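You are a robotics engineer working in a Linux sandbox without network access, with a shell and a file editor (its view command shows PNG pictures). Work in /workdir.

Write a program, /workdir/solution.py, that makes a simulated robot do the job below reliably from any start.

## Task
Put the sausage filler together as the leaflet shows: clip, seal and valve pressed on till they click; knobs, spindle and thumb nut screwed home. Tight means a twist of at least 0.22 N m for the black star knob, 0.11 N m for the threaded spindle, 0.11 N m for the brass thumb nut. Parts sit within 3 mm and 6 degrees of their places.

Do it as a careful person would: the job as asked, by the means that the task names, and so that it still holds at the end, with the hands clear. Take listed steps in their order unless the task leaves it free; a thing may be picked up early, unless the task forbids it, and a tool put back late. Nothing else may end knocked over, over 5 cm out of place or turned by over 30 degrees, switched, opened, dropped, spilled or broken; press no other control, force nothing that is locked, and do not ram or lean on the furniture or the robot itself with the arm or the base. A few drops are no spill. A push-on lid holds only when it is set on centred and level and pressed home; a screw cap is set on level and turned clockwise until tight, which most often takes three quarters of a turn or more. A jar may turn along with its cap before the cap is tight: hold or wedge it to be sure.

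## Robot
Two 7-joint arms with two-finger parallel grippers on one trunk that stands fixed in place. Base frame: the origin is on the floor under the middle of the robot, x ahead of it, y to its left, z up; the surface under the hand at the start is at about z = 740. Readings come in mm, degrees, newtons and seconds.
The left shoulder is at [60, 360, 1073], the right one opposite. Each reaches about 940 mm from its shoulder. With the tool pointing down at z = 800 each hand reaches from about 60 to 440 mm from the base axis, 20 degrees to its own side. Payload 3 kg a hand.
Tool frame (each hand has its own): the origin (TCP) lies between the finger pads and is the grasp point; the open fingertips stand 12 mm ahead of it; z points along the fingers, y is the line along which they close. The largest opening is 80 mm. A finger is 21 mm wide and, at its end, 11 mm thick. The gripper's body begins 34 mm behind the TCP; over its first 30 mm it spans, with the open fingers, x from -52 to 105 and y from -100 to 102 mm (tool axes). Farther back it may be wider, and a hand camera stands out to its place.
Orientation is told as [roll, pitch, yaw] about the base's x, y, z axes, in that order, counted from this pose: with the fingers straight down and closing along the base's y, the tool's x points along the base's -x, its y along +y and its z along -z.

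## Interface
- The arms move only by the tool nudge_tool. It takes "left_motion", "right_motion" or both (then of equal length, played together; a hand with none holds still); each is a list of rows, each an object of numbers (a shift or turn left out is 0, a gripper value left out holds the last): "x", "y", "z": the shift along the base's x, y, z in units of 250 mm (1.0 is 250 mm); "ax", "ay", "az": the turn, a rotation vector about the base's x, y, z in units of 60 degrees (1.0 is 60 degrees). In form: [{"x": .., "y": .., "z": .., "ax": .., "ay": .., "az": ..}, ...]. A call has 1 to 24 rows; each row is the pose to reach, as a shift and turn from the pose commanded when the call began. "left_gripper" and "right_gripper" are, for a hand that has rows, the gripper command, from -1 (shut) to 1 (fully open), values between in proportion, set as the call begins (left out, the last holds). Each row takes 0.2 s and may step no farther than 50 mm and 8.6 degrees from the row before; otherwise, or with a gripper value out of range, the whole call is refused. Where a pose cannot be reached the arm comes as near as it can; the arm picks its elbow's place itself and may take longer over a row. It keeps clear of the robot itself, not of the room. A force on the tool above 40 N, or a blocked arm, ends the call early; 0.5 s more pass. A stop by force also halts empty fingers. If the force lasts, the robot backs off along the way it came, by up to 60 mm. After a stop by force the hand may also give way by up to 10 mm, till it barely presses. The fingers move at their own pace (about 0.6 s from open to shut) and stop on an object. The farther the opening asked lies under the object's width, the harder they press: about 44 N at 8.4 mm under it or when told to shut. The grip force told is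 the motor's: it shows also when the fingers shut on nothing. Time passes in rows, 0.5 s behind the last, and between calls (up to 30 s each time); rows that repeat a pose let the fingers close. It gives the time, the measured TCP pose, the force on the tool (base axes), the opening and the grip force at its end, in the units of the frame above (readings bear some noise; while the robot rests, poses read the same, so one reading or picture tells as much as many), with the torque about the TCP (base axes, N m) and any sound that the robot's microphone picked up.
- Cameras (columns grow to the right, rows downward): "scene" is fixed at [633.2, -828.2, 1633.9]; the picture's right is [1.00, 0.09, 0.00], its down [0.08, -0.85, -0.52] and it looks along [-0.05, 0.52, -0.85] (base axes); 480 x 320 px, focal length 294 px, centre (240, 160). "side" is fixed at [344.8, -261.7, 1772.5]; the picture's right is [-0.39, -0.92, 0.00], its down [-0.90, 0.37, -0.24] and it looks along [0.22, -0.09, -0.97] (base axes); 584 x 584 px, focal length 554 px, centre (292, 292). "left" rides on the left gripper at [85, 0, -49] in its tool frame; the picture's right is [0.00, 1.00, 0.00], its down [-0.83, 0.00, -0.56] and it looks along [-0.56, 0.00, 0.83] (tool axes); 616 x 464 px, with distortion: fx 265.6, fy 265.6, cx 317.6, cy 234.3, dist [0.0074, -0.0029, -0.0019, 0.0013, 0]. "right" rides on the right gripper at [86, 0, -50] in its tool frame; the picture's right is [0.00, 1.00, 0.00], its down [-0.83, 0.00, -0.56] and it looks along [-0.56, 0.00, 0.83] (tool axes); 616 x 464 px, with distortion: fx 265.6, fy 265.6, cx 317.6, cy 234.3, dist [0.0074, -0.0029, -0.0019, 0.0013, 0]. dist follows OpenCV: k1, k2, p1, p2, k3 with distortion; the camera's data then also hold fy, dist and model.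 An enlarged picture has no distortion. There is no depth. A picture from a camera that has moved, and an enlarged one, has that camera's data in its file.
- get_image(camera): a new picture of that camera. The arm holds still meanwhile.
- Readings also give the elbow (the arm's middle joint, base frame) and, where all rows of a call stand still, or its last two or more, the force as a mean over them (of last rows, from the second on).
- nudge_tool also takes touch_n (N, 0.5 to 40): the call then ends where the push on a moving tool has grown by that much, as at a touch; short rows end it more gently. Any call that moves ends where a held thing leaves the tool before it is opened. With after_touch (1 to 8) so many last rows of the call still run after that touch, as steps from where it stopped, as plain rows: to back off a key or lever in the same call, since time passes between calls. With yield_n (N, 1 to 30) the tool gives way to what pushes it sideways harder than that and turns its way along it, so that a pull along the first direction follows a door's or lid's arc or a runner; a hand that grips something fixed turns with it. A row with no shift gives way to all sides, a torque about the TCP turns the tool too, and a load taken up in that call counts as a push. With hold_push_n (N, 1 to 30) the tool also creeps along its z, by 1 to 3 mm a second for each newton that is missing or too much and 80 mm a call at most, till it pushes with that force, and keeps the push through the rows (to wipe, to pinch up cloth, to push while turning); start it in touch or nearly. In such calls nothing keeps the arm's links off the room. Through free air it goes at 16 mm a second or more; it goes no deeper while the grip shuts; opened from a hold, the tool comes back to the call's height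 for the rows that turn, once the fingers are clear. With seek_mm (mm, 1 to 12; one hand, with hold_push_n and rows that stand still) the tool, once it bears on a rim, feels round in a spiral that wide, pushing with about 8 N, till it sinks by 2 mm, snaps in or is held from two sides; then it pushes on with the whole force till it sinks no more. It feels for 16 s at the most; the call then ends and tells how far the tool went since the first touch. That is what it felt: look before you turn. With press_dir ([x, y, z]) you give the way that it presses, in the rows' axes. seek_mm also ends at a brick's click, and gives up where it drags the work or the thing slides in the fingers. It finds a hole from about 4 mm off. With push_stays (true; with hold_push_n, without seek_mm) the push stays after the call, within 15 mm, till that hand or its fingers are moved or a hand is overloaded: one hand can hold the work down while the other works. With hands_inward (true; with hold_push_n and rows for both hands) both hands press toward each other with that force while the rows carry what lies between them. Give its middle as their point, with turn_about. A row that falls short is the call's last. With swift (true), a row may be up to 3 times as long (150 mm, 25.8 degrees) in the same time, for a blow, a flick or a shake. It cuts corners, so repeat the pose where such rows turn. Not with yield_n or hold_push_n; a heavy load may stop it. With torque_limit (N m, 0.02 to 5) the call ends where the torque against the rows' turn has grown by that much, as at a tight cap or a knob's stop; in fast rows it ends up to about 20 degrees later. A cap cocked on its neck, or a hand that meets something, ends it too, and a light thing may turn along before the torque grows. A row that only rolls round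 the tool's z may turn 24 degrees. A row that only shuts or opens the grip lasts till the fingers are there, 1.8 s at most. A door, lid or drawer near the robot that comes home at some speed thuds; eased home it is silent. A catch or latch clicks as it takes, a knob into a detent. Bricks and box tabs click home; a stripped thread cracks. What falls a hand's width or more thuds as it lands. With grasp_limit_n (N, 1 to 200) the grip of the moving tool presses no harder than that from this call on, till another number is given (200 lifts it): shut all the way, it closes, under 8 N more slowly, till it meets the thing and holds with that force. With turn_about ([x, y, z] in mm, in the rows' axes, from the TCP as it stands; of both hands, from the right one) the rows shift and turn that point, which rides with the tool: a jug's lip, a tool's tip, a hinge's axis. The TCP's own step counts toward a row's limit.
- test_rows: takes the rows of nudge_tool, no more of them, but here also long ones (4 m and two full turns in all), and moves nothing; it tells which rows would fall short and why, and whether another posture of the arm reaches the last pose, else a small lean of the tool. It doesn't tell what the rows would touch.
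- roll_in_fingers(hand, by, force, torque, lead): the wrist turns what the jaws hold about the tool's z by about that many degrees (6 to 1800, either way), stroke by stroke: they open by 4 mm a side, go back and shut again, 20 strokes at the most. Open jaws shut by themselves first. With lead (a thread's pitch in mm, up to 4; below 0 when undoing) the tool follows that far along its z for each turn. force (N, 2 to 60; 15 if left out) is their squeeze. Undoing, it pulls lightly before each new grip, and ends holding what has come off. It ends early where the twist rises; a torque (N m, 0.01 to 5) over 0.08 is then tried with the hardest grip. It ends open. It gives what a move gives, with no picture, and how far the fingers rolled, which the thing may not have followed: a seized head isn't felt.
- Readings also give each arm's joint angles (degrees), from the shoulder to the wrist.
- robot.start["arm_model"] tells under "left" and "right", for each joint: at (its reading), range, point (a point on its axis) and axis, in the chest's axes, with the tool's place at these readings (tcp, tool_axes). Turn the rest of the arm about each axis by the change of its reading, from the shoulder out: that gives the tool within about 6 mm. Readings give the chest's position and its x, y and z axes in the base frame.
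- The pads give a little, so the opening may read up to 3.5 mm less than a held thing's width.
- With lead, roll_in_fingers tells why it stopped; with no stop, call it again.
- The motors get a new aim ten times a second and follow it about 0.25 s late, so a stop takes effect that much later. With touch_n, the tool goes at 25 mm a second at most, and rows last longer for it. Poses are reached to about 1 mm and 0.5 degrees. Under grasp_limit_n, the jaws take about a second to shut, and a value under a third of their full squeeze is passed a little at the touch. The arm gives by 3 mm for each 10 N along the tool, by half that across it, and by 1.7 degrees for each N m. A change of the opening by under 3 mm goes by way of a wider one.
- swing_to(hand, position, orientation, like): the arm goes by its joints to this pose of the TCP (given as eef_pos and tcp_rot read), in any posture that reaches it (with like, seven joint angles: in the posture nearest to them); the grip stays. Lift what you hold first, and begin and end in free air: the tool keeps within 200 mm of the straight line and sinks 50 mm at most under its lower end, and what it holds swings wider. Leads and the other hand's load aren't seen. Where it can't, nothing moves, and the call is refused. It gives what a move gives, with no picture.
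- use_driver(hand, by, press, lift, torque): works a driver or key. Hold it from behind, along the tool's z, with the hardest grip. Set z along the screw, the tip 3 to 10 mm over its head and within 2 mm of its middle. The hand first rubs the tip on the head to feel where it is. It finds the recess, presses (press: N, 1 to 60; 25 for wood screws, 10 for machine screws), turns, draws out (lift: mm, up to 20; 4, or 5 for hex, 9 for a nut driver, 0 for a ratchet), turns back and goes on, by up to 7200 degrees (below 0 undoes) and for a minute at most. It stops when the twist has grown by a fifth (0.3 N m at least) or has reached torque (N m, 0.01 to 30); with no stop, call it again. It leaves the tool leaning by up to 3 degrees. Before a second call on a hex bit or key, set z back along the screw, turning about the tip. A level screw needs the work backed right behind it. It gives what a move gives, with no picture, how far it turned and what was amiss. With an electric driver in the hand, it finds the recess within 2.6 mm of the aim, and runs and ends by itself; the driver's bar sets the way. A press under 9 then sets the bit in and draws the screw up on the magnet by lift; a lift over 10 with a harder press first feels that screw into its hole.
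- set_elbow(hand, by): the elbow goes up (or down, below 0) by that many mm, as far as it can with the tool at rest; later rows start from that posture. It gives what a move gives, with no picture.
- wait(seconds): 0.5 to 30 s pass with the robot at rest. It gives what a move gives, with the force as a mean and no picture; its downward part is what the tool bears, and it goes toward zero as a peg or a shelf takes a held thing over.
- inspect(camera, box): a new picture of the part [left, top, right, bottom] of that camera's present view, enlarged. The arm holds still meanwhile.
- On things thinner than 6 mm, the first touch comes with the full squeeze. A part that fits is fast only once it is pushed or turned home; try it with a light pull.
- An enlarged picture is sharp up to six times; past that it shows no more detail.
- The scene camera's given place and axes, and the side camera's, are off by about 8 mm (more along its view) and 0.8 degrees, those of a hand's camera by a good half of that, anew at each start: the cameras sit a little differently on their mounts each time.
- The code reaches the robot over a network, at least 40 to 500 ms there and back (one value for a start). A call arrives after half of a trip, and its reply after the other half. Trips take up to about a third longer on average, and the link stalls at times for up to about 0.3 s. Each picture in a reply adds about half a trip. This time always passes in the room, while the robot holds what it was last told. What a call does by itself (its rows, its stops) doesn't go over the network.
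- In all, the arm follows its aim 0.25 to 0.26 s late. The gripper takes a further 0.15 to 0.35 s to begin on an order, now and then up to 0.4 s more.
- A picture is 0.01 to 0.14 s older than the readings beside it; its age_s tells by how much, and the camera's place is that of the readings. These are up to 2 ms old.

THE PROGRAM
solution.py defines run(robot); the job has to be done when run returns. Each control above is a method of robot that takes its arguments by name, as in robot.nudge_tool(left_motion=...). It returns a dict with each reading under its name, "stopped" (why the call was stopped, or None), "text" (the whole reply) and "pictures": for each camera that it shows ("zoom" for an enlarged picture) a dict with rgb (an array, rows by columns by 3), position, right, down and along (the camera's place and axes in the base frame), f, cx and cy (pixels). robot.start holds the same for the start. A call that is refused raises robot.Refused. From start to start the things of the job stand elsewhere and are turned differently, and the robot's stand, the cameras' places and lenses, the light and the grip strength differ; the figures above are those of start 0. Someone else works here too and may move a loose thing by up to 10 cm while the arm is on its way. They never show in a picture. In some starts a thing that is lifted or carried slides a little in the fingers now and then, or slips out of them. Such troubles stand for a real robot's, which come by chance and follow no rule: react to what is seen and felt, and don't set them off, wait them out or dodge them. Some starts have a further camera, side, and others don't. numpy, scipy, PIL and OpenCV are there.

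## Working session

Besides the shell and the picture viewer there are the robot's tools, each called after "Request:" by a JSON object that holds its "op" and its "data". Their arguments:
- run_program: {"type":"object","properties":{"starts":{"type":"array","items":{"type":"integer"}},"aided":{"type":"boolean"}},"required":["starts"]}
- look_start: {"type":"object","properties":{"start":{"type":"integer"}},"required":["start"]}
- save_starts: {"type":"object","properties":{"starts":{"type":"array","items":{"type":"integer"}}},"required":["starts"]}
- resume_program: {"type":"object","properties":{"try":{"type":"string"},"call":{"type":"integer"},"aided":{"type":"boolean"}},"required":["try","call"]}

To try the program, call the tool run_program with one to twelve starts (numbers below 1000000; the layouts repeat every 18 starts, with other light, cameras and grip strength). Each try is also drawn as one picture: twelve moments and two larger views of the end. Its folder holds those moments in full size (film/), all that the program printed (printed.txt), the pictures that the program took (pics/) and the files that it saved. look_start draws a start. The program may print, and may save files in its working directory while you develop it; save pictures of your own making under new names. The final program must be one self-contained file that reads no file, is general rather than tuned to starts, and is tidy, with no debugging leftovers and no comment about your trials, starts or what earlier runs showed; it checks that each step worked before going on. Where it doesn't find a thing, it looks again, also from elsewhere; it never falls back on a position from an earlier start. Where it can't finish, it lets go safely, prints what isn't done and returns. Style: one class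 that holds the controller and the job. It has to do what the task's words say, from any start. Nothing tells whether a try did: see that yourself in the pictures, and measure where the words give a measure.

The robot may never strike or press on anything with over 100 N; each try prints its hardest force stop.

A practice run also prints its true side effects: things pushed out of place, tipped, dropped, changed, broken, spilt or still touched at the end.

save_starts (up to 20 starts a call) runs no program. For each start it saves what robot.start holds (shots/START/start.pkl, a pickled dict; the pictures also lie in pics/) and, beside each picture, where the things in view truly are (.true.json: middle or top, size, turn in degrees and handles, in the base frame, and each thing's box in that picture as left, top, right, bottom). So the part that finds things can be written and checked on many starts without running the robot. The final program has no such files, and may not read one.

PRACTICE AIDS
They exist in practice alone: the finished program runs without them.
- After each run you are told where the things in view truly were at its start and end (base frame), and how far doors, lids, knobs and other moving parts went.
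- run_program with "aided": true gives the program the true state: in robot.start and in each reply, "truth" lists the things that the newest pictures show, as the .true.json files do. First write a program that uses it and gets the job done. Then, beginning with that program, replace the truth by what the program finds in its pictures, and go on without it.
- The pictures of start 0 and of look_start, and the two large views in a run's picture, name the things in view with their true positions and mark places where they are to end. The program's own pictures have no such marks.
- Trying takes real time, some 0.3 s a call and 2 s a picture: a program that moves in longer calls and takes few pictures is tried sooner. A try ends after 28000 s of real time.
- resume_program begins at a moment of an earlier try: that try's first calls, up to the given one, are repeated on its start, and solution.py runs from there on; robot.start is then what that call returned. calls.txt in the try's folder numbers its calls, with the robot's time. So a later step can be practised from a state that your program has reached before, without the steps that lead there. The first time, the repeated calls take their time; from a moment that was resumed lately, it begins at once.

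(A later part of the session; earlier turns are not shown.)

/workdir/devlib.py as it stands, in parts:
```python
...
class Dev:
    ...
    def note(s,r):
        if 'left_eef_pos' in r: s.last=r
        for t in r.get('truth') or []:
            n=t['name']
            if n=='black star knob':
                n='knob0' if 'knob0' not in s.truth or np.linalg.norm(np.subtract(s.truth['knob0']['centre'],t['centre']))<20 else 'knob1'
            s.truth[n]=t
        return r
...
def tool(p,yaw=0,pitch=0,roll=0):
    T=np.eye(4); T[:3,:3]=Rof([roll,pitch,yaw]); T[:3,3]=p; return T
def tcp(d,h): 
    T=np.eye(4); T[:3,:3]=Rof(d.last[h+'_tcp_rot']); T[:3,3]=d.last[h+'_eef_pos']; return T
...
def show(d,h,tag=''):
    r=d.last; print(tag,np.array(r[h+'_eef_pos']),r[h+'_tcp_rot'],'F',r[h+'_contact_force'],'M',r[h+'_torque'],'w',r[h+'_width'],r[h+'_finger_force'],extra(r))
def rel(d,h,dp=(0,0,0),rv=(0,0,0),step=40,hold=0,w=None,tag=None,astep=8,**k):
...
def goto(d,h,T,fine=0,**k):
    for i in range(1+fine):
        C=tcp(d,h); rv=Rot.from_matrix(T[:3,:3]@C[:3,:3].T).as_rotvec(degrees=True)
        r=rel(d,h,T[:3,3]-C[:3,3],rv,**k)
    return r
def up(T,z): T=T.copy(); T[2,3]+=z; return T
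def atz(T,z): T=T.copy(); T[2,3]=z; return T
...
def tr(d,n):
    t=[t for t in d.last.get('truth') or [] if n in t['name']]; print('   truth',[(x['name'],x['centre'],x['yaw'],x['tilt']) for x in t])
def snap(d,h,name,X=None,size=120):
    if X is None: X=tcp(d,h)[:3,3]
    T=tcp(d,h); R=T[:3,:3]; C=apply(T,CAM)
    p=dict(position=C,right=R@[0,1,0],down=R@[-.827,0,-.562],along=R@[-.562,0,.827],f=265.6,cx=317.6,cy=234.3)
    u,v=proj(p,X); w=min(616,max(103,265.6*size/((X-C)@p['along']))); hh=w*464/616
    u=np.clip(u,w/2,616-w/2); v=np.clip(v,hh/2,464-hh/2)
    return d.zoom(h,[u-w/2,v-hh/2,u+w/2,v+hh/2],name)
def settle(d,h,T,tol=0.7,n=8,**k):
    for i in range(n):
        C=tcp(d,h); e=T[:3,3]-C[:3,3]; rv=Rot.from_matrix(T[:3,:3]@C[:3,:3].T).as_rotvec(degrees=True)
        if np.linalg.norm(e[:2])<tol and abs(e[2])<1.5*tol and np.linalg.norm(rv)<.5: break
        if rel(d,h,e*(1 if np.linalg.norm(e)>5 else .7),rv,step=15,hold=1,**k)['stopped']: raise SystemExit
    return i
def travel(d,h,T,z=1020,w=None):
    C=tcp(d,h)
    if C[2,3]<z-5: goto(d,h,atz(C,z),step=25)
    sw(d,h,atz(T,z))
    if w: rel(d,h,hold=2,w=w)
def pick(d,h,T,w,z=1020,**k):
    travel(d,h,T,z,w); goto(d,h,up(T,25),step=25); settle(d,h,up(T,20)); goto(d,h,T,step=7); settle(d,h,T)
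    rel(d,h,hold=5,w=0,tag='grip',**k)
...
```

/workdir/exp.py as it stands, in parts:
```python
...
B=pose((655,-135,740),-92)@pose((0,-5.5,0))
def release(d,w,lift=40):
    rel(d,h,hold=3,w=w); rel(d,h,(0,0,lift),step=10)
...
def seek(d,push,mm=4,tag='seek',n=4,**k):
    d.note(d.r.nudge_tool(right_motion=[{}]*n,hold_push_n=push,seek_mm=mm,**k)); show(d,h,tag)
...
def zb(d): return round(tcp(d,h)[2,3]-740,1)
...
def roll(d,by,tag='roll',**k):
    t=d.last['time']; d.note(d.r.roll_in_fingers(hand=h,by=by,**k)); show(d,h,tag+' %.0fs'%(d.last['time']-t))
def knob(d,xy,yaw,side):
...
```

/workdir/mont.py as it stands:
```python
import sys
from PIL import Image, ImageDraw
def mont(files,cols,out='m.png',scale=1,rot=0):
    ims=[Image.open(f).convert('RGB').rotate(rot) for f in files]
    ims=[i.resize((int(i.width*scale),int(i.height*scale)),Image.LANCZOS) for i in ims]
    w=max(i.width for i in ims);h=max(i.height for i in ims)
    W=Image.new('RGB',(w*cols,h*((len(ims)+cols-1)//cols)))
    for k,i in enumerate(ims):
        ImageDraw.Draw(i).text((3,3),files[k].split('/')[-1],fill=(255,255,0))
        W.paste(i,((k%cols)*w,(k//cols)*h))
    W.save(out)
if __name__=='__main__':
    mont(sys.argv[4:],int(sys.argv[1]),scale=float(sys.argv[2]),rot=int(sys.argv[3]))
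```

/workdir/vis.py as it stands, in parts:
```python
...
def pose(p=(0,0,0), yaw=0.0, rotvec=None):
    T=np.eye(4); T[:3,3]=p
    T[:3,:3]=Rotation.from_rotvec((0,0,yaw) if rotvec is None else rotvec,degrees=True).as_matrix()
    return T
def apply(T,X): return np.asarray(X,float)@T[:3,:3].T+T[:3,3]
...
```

```bash
cd /workdir && python mont.py 4 0.6 0 runs/019_start4/k[1-3].png runs/019_start4/r[0-3].png; tail -1 runs/019_start4/calls.txt; cat >> exp.py <<'EOF'
def spindle(d):
    C=pose((571.5,-330,744),-108+90); G=tool((0,0,91),0)
    pick(d,h,C@G,44)
    rel(d,h,(0,0,45),step=4,hold=3,tag='lifted'); snap(d,h,'sp1',apply(tcp(d,h),(0,0,30)),size=180); tr(d,'threaded')
    T=B@pose((0,0,148),90)@G
    travel(d,h,T,z=1060); settle(d,h,up(T,8)); snap(d,h,'sp2',apply(T,(0,0,90)),size=80); tr(d,'threaded')
    rel(d,h,(0,0,-30),step=1.5,touch_n=4,tag='touch'); print(tcp(d,h)[:3,3]-T[:3,3],zb(d))
    snap(d,h,'sp3',apply(T,(0,0,90)),size=80); tr(d,'threaded')
    return T
EOF
cat > solution.py <<'EOF'
import sys; sys.path.insert(0,'/workdir')
from exp import *
import time
def run(robot):
    d=Dev(robot)
    T=B@pose((75,0,148),90)@tool((0,0,22),0)
    settle(d,h,atz(T,913))
    t=time.time()
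    roll(d,1080,lead=1.25,torque=.3); tr(d,'star'); print(time.time()-t)
    roll(d,90,torque=.4); tr(d,'star')
    rel(d,h,(0,0,40),step=10)
    T=knob(d,(426,-73),-1+90,-1)
    roll(d,1800,lead=1.25,torque=.3,force=25); tr(d,'star');print(time.time()-t)
    roll(d,1800,lead=1.25,torque=.3); tr(d,'star');print(time.time()-t)
    rel(d,h,(0,0,40),step=10)
EOF
```

```text
253 486.3 s inspect
```

View /workdir/m.png

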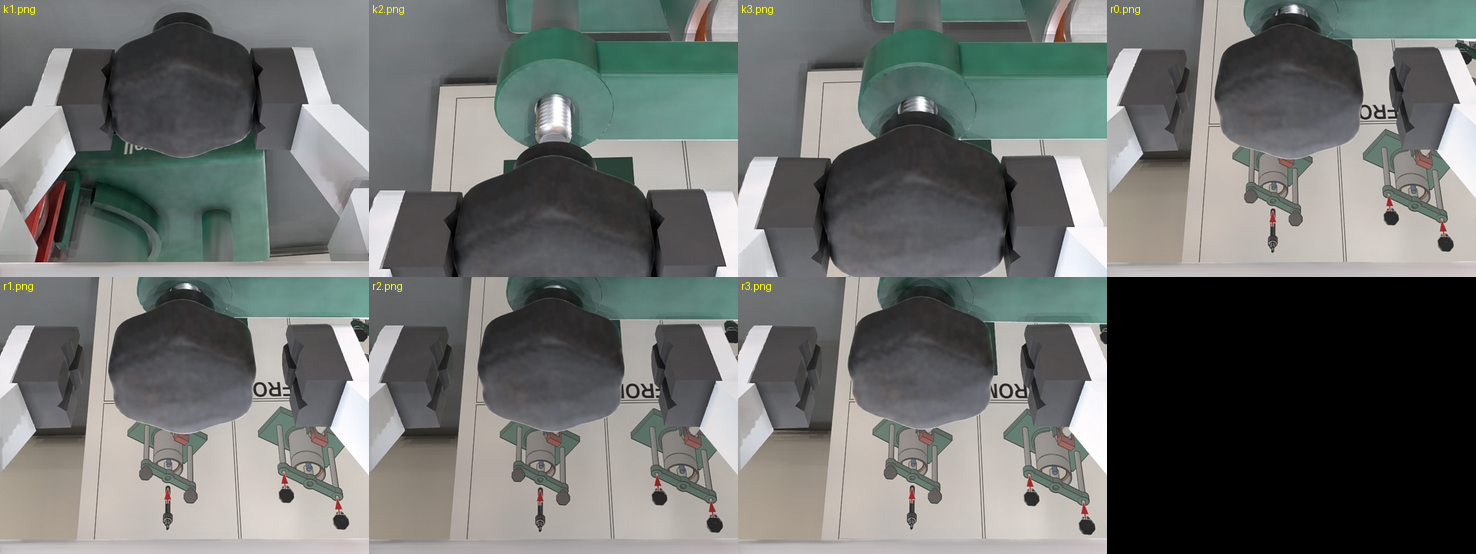

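Request:
{"op": "resume_program", "data": {"try": "019_start4", "call": 253, "aided": true}}

```text
start 4: the program ran to its end; ended at 746 s after 38 calls; force stops 0; side effects: none; picture: runs/020_start4/film.png
truly, at the start (base frame, mm): green filler base middle [655.0, -135.0, 819.0], turned -92.0 degrees; filled steel barrel middle [626.0, 86.0, 790.0], turned -161.0 degrees; white nozzle middle [480.0, -177.0, 754.0], turned 98.0 degrees; white piston middle [357.0, 84.0, 760.0], turned -1.0 degrees; green bridge bar middle [378.0, -417.0, 747.0], turned -114.0 degrees; crank middle [598.0, -562.0, 762.0], turned -27.0 degrees; red nozzle clip middle [719.0, -333.0, 764.0], turned 108.0 degrees; orange seal ring middle [460.0, 133.0, 744.0], turned 25.0 degrees; blue air valve middle [522.0, -314.0, 781.0], turned -108.0 degrees; black star knob middle [426.0, -73.0, 753.0], turned -1.0 degrees; black star knob middle [518.0, -53.0, 753.0], turned -99.0 degrees; threaded spindle middle [572.0, -330.0, 803.0], turned -108.0 degrees; brass thumb nut middle [405.0, -256.0, 751.0], turned -111.0 degrees; spindle block middle [551.0, -324.0, 757.0], turned -108.0 degrees; black crown knob middle [498.0, 315.0, 753.0], turned -90.0 degrees; three-armed crown middle [403.0, 285.0, 749.0], turned -90.0 degrees
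truly, at the end (base frame, mm): green filler base middle [655.0, -135.0, 819.0], turned -92.0 degrees; filled steel barrel middle [637.0, -134.0, 810.0], turned -92.0 degrees; white nozzle middle [555.0, -131.0, 781.0], turned 73.0 degrees; white piston middle [651.0, -134.0, 850.0], turned -153.0 degrees; green bridge bar middle [649.0, -135.0, 881.0], turned -92.0 degrees; crank middle [598.0, -562.0, 762.0], turned -27.0 degrees; red nozzle clip middle [584.0, -132.0, 792.0], turned 88.0 degrees; orange seal ring middle [651.0, -134.0, 841.0], turned 24.0 degrees; blue air valve middle [631.0, -144.0, 852.0], turned -64.0 degrees; black star knob middle [652.0, -60.0, 902.0], turned 169.0 degrees; black star knob middle [647.0, -210.0, 901.0], turned -117.0 degrees; threaded spindle middle [571.0, -330.0, 803.0], turned -108.0 degrees; brass thumb nut middle [405.0, -256.0, 751.0], turned -111.0 degrees; sausage filler leaflet middle [846.0, -69.0, 873.0], turned -90.0 degrees; steel skewer middle [378.0, 495.0, 823.0], turned -90.0 degrees; steel skewer middle [378.0, 450.0, 823.0], turned -90.0 degrees
roll 67s [ 647.3 -210.5  910.3] [0.1, 0.1, -37.3] F [0.3, 0.2, -0.7] M [-0.01, 0.0, 0.03] w 52.7 0.0 fingers rolled: 796.0 | strokes: 7
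   truth [('black star knob', [426.0, -73.0, 753.0], -1.0, 0), ('black star knob', [647.0, -210.0, 901.0], -116.0, 0)]
78.65529155731201
roll 15s [ 647.3 -208.5  910.4] [0.0, 0.1, -76.0] F [0.5, -0.6, 0.5] M [0.0, -0.01, -0.01] w 51.5 0.0 fingers rolled: 29.0 | strokes: 2 | stopped: the twist at the wrist rose to the torque asked for
   truth [('black star knob', [426.0, -73.0, 753.0], -1.0, 0), ('black star knob', [647.0, -210.0, 901.0], -117.0, 0)]
grip [427.4 -74.7 762.3] [-0.2, 0.0, 89.4] F [0.2, 0.1, -0.6] M [-0.01, -0.03, -0.01] w 33.6 30.7 
lifted [426.5 -74.3 792.1] [-0.2, 0.0, 89.4] F [0.6, -0.9, -0.6] M [0.01, 0.0, 0.0] w 33.6 30.7 
   truth [('black star knob', [426.0, -73.0, 783.0], -1.0, 0), ('black star knob', [647.0, -210.0, 901.0], -117.0, 0)]
   truth [('black star knob', [651.0, -59.0, 919.0], -92.0, 0), ('black star knob', [647.0, -210.0, 901.0], -117.0, 0)]
touch [651.1 -59.4 920.4] [0.0, -0.2, -2.0] F [-0.2, 0.2, -0.4] M [-0.02, -0.01, 0.0] w 33.6 31.4 stopped in row 8 (right hand): the force on the tool changed by as much as was asked; the commanded pose now lies on the row's line, as far along as the tool got
[-1.02  0.45 10.4 ] 180.4
   truth [('black star knob', [652.0, -60.0, 911.0], -92.0, 0), ('black star knob', [647.0, -210.0, 901.0], -117.0, 0)]
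roll 66s [651.8 -60.9 917.1] [0.8, 0.2, -102.2] F [-0.1, 0.2, 1.0] M [-0.01, 0.01, 0.0] w 51.9 0.0 fingers rolled: 1000.0 | strokes: 7
   truth [('black star knob', [652.0, -60.0, 905.0], -12.0, 0), ('black star knob', [647.0, -210.0, 901.0], -117.0, 0)]
221.9235644340515
roll 65s [652.5 -59.1 915.4] [-0.2, 0.7, -102.1] F [-0.2, 0.5, -0.1] M [0.02, -0.01, -0.02] w 52.0 0.1 fingers rolled: 900.0 | strokes: 6
   truth [('black star knob', [652.0, -60.0, 902.0], 169.0, 0), ('black star knob', [647.0, -210.0, 901.0], -117.0, 0)]
302.7194848060608
```

```bash
cd /workdir; tail -1 runs/020_start4/calls.txt
```

```text
291 745.5 s nudge_tool
```

```bash
cd /workdir && cat >> exp.py <<'EOF'
def turn(d,deg,step=23.9,wait=0,w=None,dz=0,tag=None,hold=0,**k):
    n=int(np.ceil(abs(deg)/step)); rows=[{}]*wait+[dict(az=-deg*min(i,n)/n/60,z=dz*min(i,n)/n/250) for i in range(1,n+1+hold)]
    if w is not None: k['right_gripper']=w/40-1
    t=d.last['time']; r=d.note(d.r.nudge_tool(right_motion=rows,**k))
    if tag is not None: show(d,h,tag+' %.1fs j7 %.0f'%(d.last['time']-t,d.last[h+'_joint angles'][6]))
    return r
def trn(d,n,i=0):
    t=[t for t in d.last.get('truth') or [] if n in t['name']]; print('   ',[(x['centre'],x['yaw'],x['tilt']) for x in t])
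EOF
cat > solution.py <<'EOF'
import sys; sys.path.insert(0,'/workdir')
from exp import *
import time
def run(robot):
    d=Dev(robot)
    T=B@pose((-75,0,148),90)@tool((0,0,22),0)
    T=tool((652,-60,910),169-360+120)
    goto(d,h,up(T,30));settle(d,h,T); show(d,h); print(d.last[h+'_joint angles'])
    turn(d,-120,tag='back')
    for i in range(3):
        r=turn(d,240,wait=4,w=0,dz=-.8,torque_limit=.15,grasp_limit_n=12,tag='fw'); snap(d,h,'a'); trn(d,'star')
        if r['stopped']: break
        turn(d,-240,wait=2,w=48,tag='back')
    for i in range(8):
        r=turn(d,4,step=1,wait=4*(i==0),w=0,hold=3,grasp_limit_n=200,tag='t')
    snap(d,h,'a'); trn(d,'star')
EOF
```

```text
(no output)
```

Request:
{"op": "resume_program", "data": {"try": "020_start4", "call": 291, "aided": true}}

```text
start 4: the program ran to its end; ended at 805 s after 20 calls; force stops 0; side effects: fl knob0 is still touched; picture: runs/021_start4/film.png
truly, at the start (base frame, mm): green filler base middle [655.0, -135.0, 819.0], turned -92.0 degrees; filled steel barrel middle [626.0, 86.0, 790.0], turned -161.0 degrees; white nozzle middle [480.0, -177.0, 754.0], turned 98.0 degrees; white piston middle [357.0, 84.0, 760.0], turned -1.0 degrees; green bridge bar middle [378.0, -417.0, 747.0], turned -114.0 degrees; crank middle [598.0, -562.0, 762.0], turned -27.0 degrees; red nozzle clip middle [719.0, -333.0, 764.0], turned 108.0 degrees; orange seal ring middle [460.0, 133.0, 744.0], turned 25.0 degrees; blue air valve middle [522.0, -314.0, 781.0], turned -108.0 degrees; black star knob middle [426.0, -73.0, 753.0], turned -1.0 degrees; black star knob middle [518.0, -53.0, 753.0], turned -99.0 degrees; threaded spindle middle [572.0, -330.0, 803.0], turned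 -108.0 degrees; brass thumb nut middle [405.0, -256.0, 751.0], turned -111.0 degrees; spindle block middle [551.0, -324.0, 757.0], turned -108.0 degrees; black crown knob middle [498.0, 315.0, 753.0], turned -90.0 degrees; three-armed crown middle [403.0, 285.0, 749.0], turned -90.0 degrees
truly, at the end (base frame, mm): green filler base middle [656.0, -135.0, 819.0], turned -92.0 degrees; filled steel barrel middle [638.0, -133.0, 810.0], turned -93.0 degrees; white nozzle middle [556.0, -130.0, 781.0], turned 73.0 degrees; white piston middle [652.0, -134.0, 850.0], turned -154.0 degrees; green bridge bar middle [650.0, -134.0, 881.0], turned -93.0 degrees; crank middle [598.0, -562.0, 762.0], turned -27.0 degrees; red nozzle clip middle [585.0, -131.0, 792.0], turned 88.0 degrees; orange seal ring middle [652.0, -134.0, 841.0], turned 24.0 degrees; blue air valve middle [631.0, -144.0, 852.0], turned -65.0 degrees; black star knob middle [654.0, -60.0, 901.0], turned -132.0 degrees; black star knob middle [647.0, -209.0, 901.0], turned -119.0 degrees; threaded spindle middle [571.0, -330.0, 803.0], turned -108.0 degrees; brass thumb nut middle [405.0, -256.0, 751.0], turned -111.0 degrees; sausage filler leaflet middle [846.0, -69.0, 873.0], turned -90.0 degrees; steel skewer middle [378.0, 495.0, 823.0], turned -90.0 degrees; steel skewer middle [378.0, 450.0, 823.0], turned -90.0 degrees
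 [652.1 -59.5 909.6] [0.0, -0.1, -70.9] F [-0.7, -0.4, 0.9] M [0.01, -0.03, 0.01] w 51.9 0.1 
[46.3, 32.5, -22.1, 99.7, 14.9, 50.8, 88.7]
back 1.8s j7 -23 [652.8 -58.8 910.3] [0.0, 0.3, 49.5] F [-0.7, 0.4, 0.2] M [0.05, -0.01, -0.04] w 51.9 0.0 
fw 5.8s j7 119 [652.  -61.4 910.5] [-0.2, 0.0, -129.3] F [-5.9, -5.6, 0.8] M [0.06, 0.04, 0.01] w 33.2 12.1 right hand out of reach, approached as far as the arm can: row 13 (row 13: joint 7 at its end (1 is at the shoulder); short by 0.0 mm and 18.0 degrees)
    [([654.0, -60.0, 901.0], 4.0, 0), ([647.0, -209.0, 901.0], -119.0, 0)]
back 4.1s j7 -120 [652.6 -60.8 910.1] [0.2, 0.1, 111.0] F [-0.1, 0.5, -0.2] M [-0.04, 0.02, -0.03] w 48.6 0.1 
fw 3.8s j7 -9 [652.6 -60.9 909.8] [-0.2, -0.1, -0.5] F [-1.2, -0.2, 0.3] M [-0.01, -0.01, 0.0] w 33.6 11.3 stopped in row 11 (right hand): the torque grew by the amount asked; the commanded pose is now the measured one
    [([653.0, -60.0, 901.0], -106.0, 0), ([647.0, -209.0, 901.0], -119.0, 0)]
t 3.2s j7 -6 [652.6 -60.8 909.8] [-0.2, 0.1, -4.2] F [0.0, 0.5, 0.0] M [-0.26, -0.07, 0.26] w 33.0 30.0 
t 2.0s j7 -2 [652.6 -60.8 909.8] [-0.1, 0.3, -7.9] F [-1.1, 1.0, -0.3] M [-0.23, -0.1, 0.12] w 33.0 29.5 
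t 2.0s j7 2 [652.6 -60.7 909.8] [0.0, 0.2, -11.9] F [-0.4, -1.5, -0.7] M [0.47, -0.08, 0.06] w 33.0 30.0 
t 2.1s j7 6 [652.6 -60.7 909.7] [0.0, -0.1, -15.9] F [1.2, -1.0, 0.3] M [0.08, 0.03, 0.34] w 33.0 29.9 
t 2.0s j7 10 [652.6 -60.6 909.7] [0.0, -0.1, -19.6] F [-0.2, -0.4, -0.3] M [0.41, -0.17, 0.2] w 33.1 30.3 
t 2.0s j7 14 [652.8 -60.6 909.7] [0.1, -0.2, -23.5] F [-2.7, 2.5, -0.2] M [-0.39, 0.18, 0.41] w 33.1 29.5 
t 2.1s j7 18 [653.  -60.7 909.6] [0.1, 0.0, -27.5] F [-3.0, 2.5, -0.4] M [0.37, -0.3, 0.29] w 33.1 30.1 
t 2.0s j7 22 [653.6 -60.1 909.7] [0.0, -0.2, -31.7] F [-2.4, -1.0, -0.1] M [0.32, -0.36, 0.37] w 33.2 30.8 
    [([654.0, -60.0, 901.0], -132.0, 0), ([647.0, -209.0, 901.0], -119.0, 0)]
```

```bash
cd /workdir; cat runs/021_start4/printed.txt | cut -c1-250; tail -20 runs/021_start4/calls.txt
```

```text
 [652.1 -59.5 909.6] [0.0, -0.1, -70.9] F [-0.7, -0.4, 0.9] M [0.01, -0.03, 0.01] w 51.9 0.1 
[46.3, 32.5, -22.1, 99.7, 14.9, 50.8, 88.7]
back 1.8s j7 -23 [652.8 -58.8 910.3] [0.0, 0.3, 49.5] F [-0.7, 0.4, 0.2] M [0.05, -0.01, -0.04] w 51.9 0.0 
fw 5.8s j7 119 [652.  -61.4 910.5] [-0.2, 0.0, -129.3] F [-5.9, -5.6, 0.8] M [0.06, 0.04, 0.01] w 33.2 12.1 right hand out of reach, approached as far as the arm can: row 13 (row 13: joint 7 at its end (1 is at the shoulder); short by 0.0 mm and 18.0
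    [([654.0, -60.0, 901.0], 4.0, 0), ([647.0, -209.0, 901.0], -119.0, 0)]
back 4.1s j7 -120 [652.6 -60.8 910.1] [0.2, 0.1, 111.0] F [-0.1, 0.5, -0.2] M [-0.04, 0.02, -0.03] w 48.6 0.1 
fw 3.8s j7 -9 [652.6 -60.9 909.8] [-0.2, -0.1, -0.5] F [-1.2, -0.2, 0.3] M [-0.01, -0.01, 0.0] w 33.6 11.3 stopped in row 11 (right hand): the torque grew by the amount asked; the commanded pose is now the measured one
    [([653.0, -60.0, 901.0], -106.0, 0), ([647.0, -209.0, 901.0], -119.0, 0)]
t 3.2s j7 -6 [652.6 -60.8 909.8] [-0.2, 0.1, -4.2] F [0.0, 0.5, 0.0] M [-0.26, -0.07, 0.26] w 33.0 30.0 
t 2.0s j7 -2 [652.6 -60.8 909.8] [-0.1, 0.3, -7.9] F [-1.1, 1.0, -0.3] M [-0.23, -0.1, 0.12] w 33.0 29.5 
t 2.0s j7 2 [652.6 -60.7 909.8] [0.0, 0.2, -11.9] F [-0.4, -1.5, -0.7] M [0.47, -0.08, 0.06] w 33.0 30.0 
t 2.1s j7 6 [652.6 -60.7 909.7] [0.0, -0.1, -15.9] F [1.2, -1.0, 0.3] M [0.08, 0.03, 0.34] w 33.0 29.9 
t 2.0s j7 10 [652.6 -60.6 909.7] [0.0, -0.1, -19.6] F [-0.2, -0.4, -0.3] M [0.41, -0.17, 0.2] w 33.1 30.3 
t 2.0s j7 14 [652.8 -60.6 909.7] [0.1, -0.2, -23.5] F [-2.7, 2.5, -0.2] M [-0.39, 0.18, 0.41] w 33.1 29.5 
t 2.1s j7 18 [653.  -60.7 909.6] [0.1, 0.0, -27.5] F [-3.0, 2.5, -0.4] M [0.37, -0.3, 0.29] w 33.1 30.1 
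t 2.0s j7 22 [653.6 -60.1 909.7] [0.0, -0.2, -31.7] F [-2.4, -1.0, -0.1] M [0.32, -0.36, 0.37] w 33.2 30.8 
    [([654.0, -60.0, 901.0], -132.0, 0), ([647.0, -209.0, 901.0], -119.0, 0)]
292 766.8 s nudge_tool
293 768.3 s nudge_tool
294 769.3 s nudge_tool
295 770.3 s nudge_tool
296 771.4 s nudge_tool
297 773.2 s nudge_tool
298 779.0 s nudge_tool
299 779.1 s inspect
300 783.1 s nudge_tool
301 786.9 s nudge_tool
302 787.0 s inspect
303 790.1 s nudge_tool
304 792.1 s nudge_tool
305 794.1 s nudge_tool
306 796.2 s nudge_tool
307 798.2 s nudge_tool
308 800.2 s nudge_tool
309 802.3 s nudge_tool
310 804.3 s nudge_tool
311 804.4 s inspect
```

```bash
cd /workdir && cat >> exp.py <<'EOF'
def mz(d,n=3):
    v=[d.last[h+'_torque'][2]]+[d.note(d.r.wait(seconds=.5))[h+'_torque'][2] for i in range(n-1)]
    return v
def rundown(d,name,lead,w,limit,grasp,n=10):
    T=tcp(d,h); z=T[2,3]
    for i in range(n):
        j7=d.last[h+'_joint angles'][6]; span=100-j7
        r=turn(d,span,wait=4 if i else 0,w=0,dz=-lead*span/360,torque_limit=limit,grasp_limit_n=grasp,tag='fw'); snap(d,h,name+str(i),apply(tcp(d,h),(0,0,30)),size=160); trn(d,name)
        if r['stopped']: break
        turn(d,-(d.last[h+'_joint angles'][6]+190),wait=2,w=w)
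EOF
cat > solution.py <<'EOF'
import sys; sys.path.insert(0,'/workdir')
from exp import *
import time
def run(robot):
    d=Dev(robot)
    print(mz(d,6))
    for s in (-2,-2,-2,-2,-4,-4,-10,-10,-20,20,10,10,5,5,5):
        turn(d,s,step=2); print(s,d.last[h+'_tcp_rot'][2],mz(d,4))
    snap(d,h,'a'); trn(d,'star')
    roll(d,90,torque=.35); snap(d,h,'a'); trn(d,'star')
    rel(d,h,(0,0,40),step=10)
    T=spindle(d)
    if tcp(d,h)[2,3]-T[2,3]>-1.5: seek(d,6); trn(d,'threaded')
    rundown(d,'threaded',2,38,.08,12)
EOF
```

```text
(no output)
```

Request:
{"op": "resume_program", "data": {"try": "021_start4", "call": 311, "aided": true}}

```text
start 4: the program ran to its end; ended at 1006 s after 112 calls; force stops 0; side effects: fl spindle is still touched; picture: runs/022_start4/film.png
truly, at the start (base frame, mm): green filler base middle [655.0, -135.0, 819.0], turned -92.0 degrees; filled steel barrel middle [626.0, 86.0, 790.0], turned -161.0 degrees; white nozzle middle [480.0, -177.0, 754.0], turned 98.0 degrees; white piston middle [357.0, 84.0, 760.0], turned -1.0 degrees; green bridge bar middle [378.0, -417.0, 747.0], turned -114.0 degrees; crank middle [598.0, -562.0, 762.0], turned -27.0 degrees; red nozzle clip middle [719.0, -333.0, 764.0], turned 108.0 degrees; orange seal ring middle [460.0, 133.0, 744.0], turned 25.0 degrees; blue air valve middle [522.0, -314.0, 781.0], turned -108.0 degrees; black star knob middle [426.0, -73.0, 753.0], turned -1.0 degrees; black star knob middle [518.0, -53.0, 753.0], turned -99.0 degrees; threaded spindle middle [572.0, -330.0, 803.0], turned -108.0 degrees; brass thumb nut middle [405.0, -256.0, 751.0], turned -111.0 degrees; spindle block middle [551.0, -324.0, 757.0], turned -108.0 degrees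; black crown knob middle [498.0, 315.0, 753.0], turned -90.0 degrees; three-armed crown middle [403.0, 285.0, 749.0], turned -90.0 degrees
truly, at the end (base frame, mm): green filler base middle [656.0, -135.0, 819.0], turned -92.0 degrees; filled steel barrel middle [638.0, -133.0, 810.0], turned -93.0 degrees; white nozzle middle [556.0, -129.0, 781.0], turned 74.0 degrees; white piston middle [652.0, -134.0, 850.0], turned -154.0 degrees; green bridge bar middle [650.0, -134.0, 881.0], turned -93.0 degrees; crank middle [598.0, -562.0, 762.0], turned -27.0 degrees; red nozzle clip middle [585.0, -131.0, 792.0], turned 88.0 degrees; orange seal ring middle [652.0, -134.0, 841.0], turned 24.0 degrees; blue air valve middle [631.0, -144.0, 852.0], turned -65.0 degrees; black star knob middle [653.0, -60.0, 901.0], turned -132.0 degrees; black star knob middle [647.0, -209.0, 901.0], turned -119.0 degrees; threaded spindle middle [650.0, -134.0, 929.0], turned -83.0 degrees; brass thumb nut middle [405.0, -256.0, 751.0], turned -111.0 degrees; sausage filler leaflet middle [846.0, -69.0, 873.0], turned -90.0 degrees; spindle block middle [551.0, -324.0, 757.0], turned -108.0 degrees; steel skewer middle [378.0, 495.0, 823.0], turned -90.0 degrees
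.11, 0.07, -0.03, -0.14]
-2 -25.1 [-0.41, -0.06, 0.0, 0.24]
-4 -21.0 [-0.35, -0.02, -0.36, -0.31]
-4 -17.3 [-0.16, -0.07, -0.13, 0.08]
-10 -6.6 [0.02, -0.17, -0.17, 0.07]
-10 3.4 [-0.18, -0.09, 0.03, -0.05]
-20 23.6 [0.0, 0.03, -0.04, 0.02]
20 3.8 [-0.04, 0.03, 0.02, -0.04]
10 -5.8 [0.23, 0.0, 0.01, 0.17]
10 -15.4 [0.38, 0.03, -0.15, -0.2]
5 -20.4 [0.54, 0.29, 0.04, 0.25]
5 -25.3 [0.67, 0.34, -0.01, 0.01]
5 -30.0 [0.69, 0.33, 0.13, 0.23]
    [([653.0, -60.0, 901.0], -132.0, 0), ([647.0, -209.0, 901.0], -119.0, 0)]
roll 34s [653.  -59.2 909.4] [0.1, 0.2, -36.3] F [0.5, -0.6, 0.0] M [-0.01, -0.01, -0.01] w 51.8 0.1 fingers rolled: 62.0 | strokes: 4 | stopped: the twist at the wrist rose to the torque asked for
    [([653.0, -60.0, 901.0], -132.0, 0), ([647.0, -209.0, 901.0], -119.0, 0)]
grip [ 571.3 -329.6  835.3] [-0.1, 0.0, -18.1] F [-0.3, -0.3, 0.3] M [0.01, -0.02, -0.01] w 22.6 30.9 
lifted [ 571.8 -330.7  880.7] [-0.1, 0.0, -18.1] F [0.9, -1.0, -1.2] M [0.01, 0.02, 0.01] w 22.6 30.9 
   truth [('threaded spindle', [571.0, -330.0, 848.0], -108.0, 0)]
   truth [('threaded spindle', [649.0, -134.0, 955.0], -92.0, 0)]
touch [ 650.2 -135.1  973.8] [0.0, 0.0, -2.0] F [3.3, -1.6, 0.0] M [0.06, 0.03, -0.03] w 22.9 30.6 stopped in row 11 (right hand): the force on the tool changed by as much as was asked; the commanded pose now lies on the row's line, as far along as the tool got
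[ 0.7  -0.29 -5.2 ] 233.8
   truth [('threaded spindle', [650.0, -134.0, 941.0], -92.0, 0)]
fw 2.1s j7 96 [ 650.4 -134.6  973.7] [0.1, -0.3, -110.5] F [3.8, 0.0, -2.9] M [0.05, 0.0, 0.02] w 22.7 13.3 
    [([650.0, -134.0, 940.0], 160.0, 0)]
fw 4.8s j7 82 [ 648.9 -132.6  972.7] [0.3, -0.1, -96.2] F [4.9, -2.0, -0.1] M [-0.03, 0.1, -0.02] w 23.6 10.9 
    [([650.0, -134.0, 938.0], -105.0, 0)]
fw 4.9s j7 82 [ 650.4 -133.   971.8] [0.4, -0.2, -96.5] F [5.2, -0.1, 0.1] M [0.05, 0.1, -0.01] w 23.3 10.5 
    [([650.0, -134.0, 936.0], -6.0, 0)]
fw 5.4s j7 82 [ 651.2 -135.6  970.5] [0.4, -0.1, -96.4] F [2.8, -4.3, -0.4] M [-0.02, 0.1, -0.02] w 22.9 12.1 
    [([650.0, -134.0, 934.0], 84.0, 0)]
fw 5.6s j7 82 [ 649.9 -135.1  968.8] [0.5, 0.0, -96.5] F [5.1, -0.7, -0.7] M [0.0, 0.02, 0.0] w 22.9 11.3 
    [([650.0, -134.0, 932.0], 175.0, 0)]
fw 5.0s j7 67 [ 649.1 -134.8  966.4] [0.2, -0.1, -81.3] F [2.4, -0.3, 0.8] M [0.0, 0.02, 0.03] w 23.0 11.7 stopped in row 16 (right hand): the torque grew by the amount asked; the commanded pose is now the measured one
    [([650.0, -134.0, 929.0], -83.0, 0)]
```

```bash
cd /workdir; cat runs/022_start4/printed.txt | cut -c1-220; tail -1 runs/022_start4/calls.txt
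```

```text
[0.15, 0.34, 0.22, -0.01, 0.24, 0.27]
-2 -30.8 [-0.16, 0.27, 0.34, 0.35]
-2 -28.8 [-0.31, 0.13, 0.1, 0.26]
-2 -26.6 [-0.11, 0.07, -0.03, -0.14]
-2 -25.1 [-0.41, -0.06, 0.0, 0.24]
-4 -21.0 [-0.35, -0.02, -0.36, -0.31]
-4 -17.3 [-0.16, -0.07, -0.13, 0.08]
-10 -6.6 [0.02, -0.17, -0.17, 0.07]
-10 3.4 [-0.18, -0.09, 0.03, -0.05]
-20 23.6 [0.0, 0.03, -0.04, 0.02]
20 3.8 [-0.04, 0.03, 0.02, -0.04]
10 -5.8 [0.23, 0.0, 0.01, 0.17]
10 -15.4 [0.38, 0.03, -0.15, -0.2]
5 -20.4 [0.54, 0.29, 0.04, 0.25]
5 -25.3 [0.67, 0.34, -0.01, 0.01]
5 -30.0 [0.69, 0.33, 0.13, 0.23]
    [([653.0, -60.0, 901.0], -132.0, 0), ([647.0, -209.0, 901.0], -119.0, 0)]
roll 34s [653.  -59.2 909.4] [0.1, 0.2, -36.3] F [0.5, -0.6, 0.0] M [-0.01, -0.01, -0.01] w 51.8 0.1 fingers rolled: 62.0 | strokes: 4 | stopped: the twist at the wrist rose to the torque asked for
    [([653.0, -60.0, 901.0], -132.0, 0), ([647.0, -209.0, 901.0], -119.0, 0)]
grip [ 571.3 -329.6  835.3] [-0.1, 0.0, -18.1] F [-0.3, -0.3, 0.3] M [0.01, -0.02, -0.01] w 22.6 30.9 
lifted [ 571.8 -330.7  880.7] [-0.1, 0.0, -18.1] F [0.9, -1.0, -1.2] M [0.01, 0.02, 0.01] w 22.6 30.9 
   truth [('threaded spindle', [571.0, -330.0, 848.0], -108.0, 0)]
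   truth [('threaded spindle', [649.0, -134.0, 955.0], -92.0, 0)]
touch [ 650.2 -135.1  973.8] [0.0, 0.0, -2.0] F [3.3, -1.6, 0.0] M [0.06, 0.03, -0.03] w 22.9 30.6 stopped in row 11 (right hand): the force on the tool changed by as much as was asked; the commanded pose now lies on the
[ 0.7  -0.29 -5.2 ] 233.8
   truth [('threaded spindle', [650.0, -134.0, 941.0], -92.0, 0)]
fw 2.1s j7 96 [ 650.4 -134.6  973.7] [0.1, -0.3, -110.5] F [3.8, 0.0, -2.9] M [0.05, 0.0, 0.02] w 22.7 13.3 
    [([650.0, -134.0, 940.0], 160.0, 0)]
fw 4.8s j7 82 [ 648.9 -132.6  972.7] [0.3, -0.1, -96.2] F [4.9, -2.0, -0.1] M [-0.03, 0.1, -0.02] w 23.6 10.9 
    [([650.0, -134.0, 938.0], -105.0, 0)]
fw 4.9s j7 82 [ 650.4 -133.   971.8] [0.4, -0.2, -96.5] F [5.2, -0.1, 0.1] M [0.05, 0.1, -0.01] w 23.3 10.5 
    [([650.0, -134.0, 936.0], -6.0, 0)]
fw 5.4s j7 82 [ 651.2 -135.6  970.5] [0.4, -0.1, -96.4] F [2.8, -4.3, -0.4] M [-0.02, 0.1, -0.02] w 22.9 12.1 
    [([650.0, -134.0, 934.0], 84.0, 0)]
fw 5.6s j7 82 [ 649.9 -135.1  968.8] [0.5, 0.0, -96.5] F [5.1, -0.7, -0.7] M [0.0, 0.02, 0.0] w 22.9 11.3 
    [([650.0, -134.0, 932.0], 175.0, 0)]
fw 5.0s j7 67 [ 649.1 -134.8  966.4] [0.2, -0.1, -81.3] F [2.4, -0.3, 0.8] M [0.0, 0.02, 0.03] w 23.0 11.7 stopped in row 16 (right hand): the torque grew by the amount asked; the commanded pose is now the measured one
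    [([650.0, -134.0, 929.0], -83.0, 0)]
423 1006.3 s inspect
```

```bash
cd /workdir && cat >> exp.py <<'EOF'
def crank(d):
    snap(d,h,'sq',apply(B,(0,0,232)),size=60); t=[t for t in d.last['truth'] if 'threaded' in t['name']][0]
    C=pose((598,-562,740),-27)@pose((-32,0,0)); G=tool((0,0,14),0)
    pick(d,h,C@G,50)
    rel(d,h,(0,0,30),step=8,hold=3,tag='lifted'); snap(d,h,'cr1',size=160); tr(d,'crank')
    yaw=(t['yaw']+45)%90-45
    T=pose((*t['centre'][:2],t['centre'][2]-59+94.8),yaw)@G
    travel(d,h,T,z=1060); goto(d,h,up(T,40),step=20); settle(d,h,up(T,29)); snap(d,h,'cr2',apply(T,(0,0,22)),size=80); tr(d,'crank')
    rel(d,h,(0,0,-36),step=2,touch_n=4,tag='touch'); print(tcp(d,h)[:3,3]-T[:3,3],zb(d))
    if tcp(d,h)[2,3]-T[2,3]>4: seek(d,8); print(tcp(d,h)[:3,3]-T[:3,3])
    snap(d,h,'cr3',apply(T,(0,0,12)),size=80); tr(d,'crank')
    release(d,44,50);snap(d,h,'cr4',T[:3,3],size=160); tr(d,'crank')
    return T
def nut(d,S):
    C=pose((405,-256,740),0); G=tool((0,0,21),0)
    pick(d,h,C@G,44)
    rel(d,h,(0,0,30),step=8,hold=3,tag='lifted'); snap(d,h,'u1',size=80); tr(d,'nut')
    T=pose(S[:3,3]-(0,0,2),60)@G
    travel(d,h,T,z=1060); goto(d,h,up(T,30),step=20); settle(d,h,up(T,18)); snap(d,h,'u2',apply(T,(0,0,22)),size=80); tr(d,'nut')
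    rel(d,h,(0,0,-24),step=1.5,touch_n=4,tag='touch'); print(tcp(d,h)[:3,3]-T[:3,3],zb(d))
    snap(d,h,'u3',apply(T,(0,0,22)),size=80); tr(d,'nut')
    return T
EOF
cat > solution.py <<'EOF'
import sys; sys.path.insert(0,'/workdir')
from exp import *
import time
def run(robot):
    d=Dev(robot)
    roll(d,180,torque=.18); snap(d,h,'a'); trn(d,'threaded')
    rel(d,h,(0,0,40),step=10)
    S=crank(d)
    nut(d,S)
    rundown(d,'nut',1,38,.08,12,n=12)
    roll(d,180,torque=.18); snap(d,h,'a'); trn(d,'nut'); trn(d,'threaded')
    rel(d,h,(0,0,60),step=10); snap(d,h,'end',S[:3,3],size=200)
EOF
```

```text
(no output)
```

Request:
{"op": "resume_program", "data": {"try": "022_start4", "call": 423, "aided": true}}

```text
start 4: the program ran to its end; ended at 1183 s after 95 calls; force stops 0; side effects: none; picture: runs/023_start4/film.png
truly, at the start (base frame, mm): green filler base middle [655.0, -135.0, 819.0], turned -92.0 degrees; filled steel barrel middle [626.0, 86.0, 790.0], turned -161.0 degrees; white nozzle middle [480.0, -177.0, 754.0], turned 98.0 degrees; white piston middle [357.0, 84.0, 760.0], turned -1.0 degrees; green bridge bar middle [378.0, -417.0, 747.0], turned -114.0 degrees; crank middle [598.0, -562.0, 762.0], turned -27.0 degrees; red nozzle clip middle [719.0, -333.0, 764.0], turned 108.0 degrees; orange seal ring middle [460.0, 133.0, 744.0], turned 25.0 degrees; blue air valve middle [522.0, -314.0, 781.0], turned -108.0 degrees; black star knob middle [426.0, -73.0, 753.0], turned -1.0 degrees; black star knob middle [518.0, -53.0, 753.0], turned -99.0 degrees; threaded spindle middle [572.0, -330.0, 803.0], turned -108.0 degrees; brass thumb nut middle [405.0, -256.0, 751.0], turned -111.0 degrees; spindle block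 middle [551.0, -324.0, 757.0], turned -108.0 degrees; black crown knob middle [498.0, 315.0, 753.0], turned -90.0 degrees; three-armed crown middle [403.0, 285.0, 749.0], turned -90.0 degrees
truly, at the end (base frame, mm): green filler base middle [656.0, -135.0, 819.0], turned -92.0 degrees; filled steel barrel middle [638.0, -133.0, 810.0], turned -93.0 degrees; white nozzle middle [556.0, -129.0, 781.0], turned 74.0 degrees; white piston middle [652.0, -134.0, 850.0], turned -154.0 degrees; green bridge bar middle [650.0, -134.0, 881.0], turned -93.0 degrees; crank middle [682.0, -134.0, 988.0], turned -1.0 degrees; red nozzle clip middle [585.0, -131.0, 792.0], turned 87.0 degrees; orange seal ring middle [652.0, -134.0, 841.0], turned 24.0 degrees; blue air valve middle [631.0, -144.0, 852.0], turned -65.0 degrees; black star knob middle [653.0, -60.0, 901.0], turned -133.0 degrees; black star knob middle [647.0, -209.0, 901.0], turned -119.0 degrees; threaded spindle middle [650.0, -134.0, 929.0], turned -91.0 degrees; brass thumb nut middle [650.0, -134.0, 990.0], turned -72.0 degrees; steel skewer middle [378.0, 495.0, 823.0], turned -90.0 degrees; steel skewer middle [378.0, 450.0, 823.0], turned -90.0 degrees; sausage filler leaflet middle [846.0, -69.0, 873.0], turned -90.0 degrees
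, 5.0, 0)]
   truth [('crank', [684.0, -132.0, 985.0], 5.0, 8)]
grip [ 404.8 -256.7  761.6] [-0.1, -0.3, 0.1] F [0.5, -0.7, -0.2] M [-0.01, -0.01, -0.01] w 24.2 12.1 
lifted [ 404.3 -256.   791.9] [-0.1, -0.3, 0.1] F [0.7, 0.7, -1.3] M [-0.03, -0.01, 0.01] w 24.2 12.4 
   truth [('brass thumb nut', [404.0, -256.0, 781.0], -111.0, 0)]
   truth [('brass thumb nut', [650.0, -135.0, 1005.0], -51.0, 0)]
touch [ 650.6 -134.4 1005.4] [0.0, 0.2, 60.1] F [0.3, -0.4, 1.0] M [0.03, 0.03, 0.01] w 24.0 11.2 stopped in row 8 (right hand): the force on the tool changed by as much as was asked; the commanded pose now lies on the row's line, as far along as the tool got
[ 0.6 -0.4  7.6] 265.4
   truth [('brass thumb nut', [650.0, -134.0, 996.0], -50.0, 0)]
fw 2.2s j7 96 [ 650.6 -134.7 1005.1] [0.1, -0.1, -77.7] F [-0.2, -0.4, -0.4] M [-0.02, 0.01, 0.04] w 24.0 11.3 
    [([650.0, -134.0, 995.0], 172.0, 0)]
fw 4.8s j7 93 [ 650.1 -133.5 1004.3] [0.1, -0.2, -74.6] F [-0.5, -0.3, 0.2] M [-0.04, 0.01, -0.02] w 24.4 11.4 
    [([650.0, -134.0, 994.0], -110.0, 0)]
fw 5.0s j7 92 [ 649.9 -133.4 1003.8] [0.1, 0.1, -73.9] F [0.8, 0.5, -0.6] M [0.0, 0.01, -0.03] w 24.2 11.2 
    [([650.0, -134.0, 994.0], -31.0, 0)]
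fw 4.8s j7 92 [ 650.2 -135.2 1003.5] [-0.1, 0.0, -74.2] F [-0.8, 0.6, -0.8] M [0.05, 0.0, 0.0] w 24.2 11.6 
    [([650.0, -135.0, 993.0], 47.0, 0)]
fw 5.3s j7 92 [ 649.5 -134.5 1002.8] [0.0, -0.1, -74.3] F [-0.7, 0.0, 2.2] M [-0.02, 0.0, 0.01] w 23.8 10.1 
    [([650.0, -134.0, 992.0], 124.0, 0)]
fw 4.9s j7 92 [ 651.1 -134.6 1002.4] [0.1, -0.1, -74.1] F [-0.2, 0.3, 2.3] M [0.04, 0.02, -0.04] w 23.9 11.7 
    [([650.0, -134.0, 991.0], -158.0, 0)]
fw 5.8s j7 93 [ 651.5 -132.8 1000.9] [0.2, 0.0, -74.7] F [-0.7, -0.9, 0.7] M [0.0, 0.01, -0.04] w 24.3 11.5 
    [([650.0, -134.0, 990.0], -81.0, 0)]
fw 4.9s j7 91 [ 651.3 -132.5 1000.6] [-0.1, -0.2, -73.4] F [-0.5, -0.9, 0.2] M [-0.03, 0.02, -0.01] w 24.2 10.9 
    [([650.0, -134.0, 990.0], 0.0, 0)]
fw 3.3s j7 -120 [ 649.6 -133.   999.9] [0.1, 0.0, 144.1] F [0.2, -0.3, 0.0] M [0.02, -0.04, 0.06] w 24.0 10.5 stopped in row 9 (right hand): the torque grew by the amount asked; the commanded pose is now the measured one
    [([650.0, -134.0, 990.0], -52.0, 0)]
roll 13s [ 650.  -133.   999.9] [0.1, 0.0, 123.1] F [0.2, -0.8, 0.3] M [0.03, 0.02, 0.04] w 37.9 0.0 fingers rolled: 12.0 | strokes: 2 | stopped: the twist at the wrist rose to the torque asked for
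    [([650.0, -134.0, 990.0], -72.0, 0)]
    [([650.0, -134.0, 929.0], -91.0, 0)]
```

```bash
cd /workdir; cat runs/023_start4/printed.txt | cut -c1-220 | head -24; tail -1 runs/023_start4/calls.txt
```

```text
roll 18s [ 650.5 -135.5  967.4] [0.3, 0.0, -86.0] F [-1.0, -0.6, 0.2] M [0.02, 0.0, 0.04] w 36.2 0.2 fingers rolled: 2.0 | strokes: 2 | stopped: the twist at the wrist rose to the torque asked for
    [([650.0, -134.0, 929.0], -85.0, 0)]
grip [ 569.  -547.7  754.5] [-0.1, 0.2, -26.9] F [-1.2, 0.3, -0.1] M [-0.02, -0.03, 0.01] w 23.4 12.0 
lifted [ 570.6 -547.8  784.3] [-0.1, 0.3, -26.9] F [1.3, 0.0, 0.2] M [0.01, 0.01, -0.02] w 23.4 12.2 
   truth [('crank', [599.0, -563.0, 792.0], -27.0, 0)]
   truth [('crank', [683.0, -131.0, 1015.0], 5.0, 0)]
touch [ 650.1 -133.9  979.6] [-0.2, 0.3, 4.9] F [-0.5, -0.1, 0.2] M [0.01, 0.01, 0.04] w 23.4 12.3 stopped in row 16 (right hand): the force on the tool changed by as much as was asked; the commanded pose now lies on the
[0.1 0.1 0.8] 239.6
   truth [('crank', [683.0, -132.0, 988.0], 5.0, 0)]
   truth [('crank', [684.0, -132.0, 985.0], 5.0, 8)]
grip [ 404.8 -256.7  761.6] [-0.1, -0.3, 0.1] F [0.5, -0.7, -0.2] M [-0.01, -0.01, -0.01] w 24.2 12.1 
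lifted [ 404.3 -256.   791.9] [-0.1, -0.3, 0.1] F [0.7, 0.7, -1.3] M [-0.03, -0.01, 0.01] w 24.2 12.4 
   truth [('brass thumb nut', [404.0, -256.0, 781.0], -111.0, 0)]
   truth [('brass thumb nut', [650.0, -135.0, 1005.0], -51.0, 0)]
touch [ 650.6 -134.4 1005.4] [0.0, 0.2, 60.1] F [0.3, -0.4, 1.0] M [0.03, 0.03, 0.01] w 24.0 11.2 stopped in row 8 (right hand): the force on the tool changed by as much as was asked; the commanded pose now lies on the r
[ 0.6 -0.4  7.6] 265.4
   truth [('brass thumb nut', [650.0, -134.0, 996.0], -50.0, 0)]
fw 2.2s j7 96 [ 650.6 -134.7 1005.1] [0.1, -0.1, -77.7] F [-0.2, -0.4, -0.4] M [-0.02, 0.01, 0.04] w 24.0 11.3 
    [([650.0, -134.0, 995.0], 172.0, 0)]
fw 4.8s j7 93 [ 650.1 -133.5 1004.3] [0.1, -0.2, -74.6] F [-0.5, -0.3, 0.2] M [-0.04, 0.01, -0.02] w 24.4 11.4 
    [([650.0, -134.0, 994.0], -110.0, 0)]
fw 5.0s j7 92 [ 649.9 -133.4 1003.8] [0.1, 0.1, -73.9] F [0.8, 0.5, -0.6] M [0.0, 0.01, -0.03] w 24.2 11.2 
    [([650.0, -134.0, 994.0], -31.0, 0)]
fw 4.8s j7 92 [ 650.2 -135.2 1003.5] [-0.1, 0.0, -74.2] F [-0.8, 0.6, -0.8] M [0.05, 0.0, 0.0] w 24.2 11.6 
518 1182.7 s inspect
```

```bash
cd /workdir && python mont.py 4 0.6 0 runs/022_start4/sp[1-3].png runs/023_start4/{sq,cr1,cr2,cr3,cr4,u1,u2,u3,end}.png
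```

```text
(no output)
```

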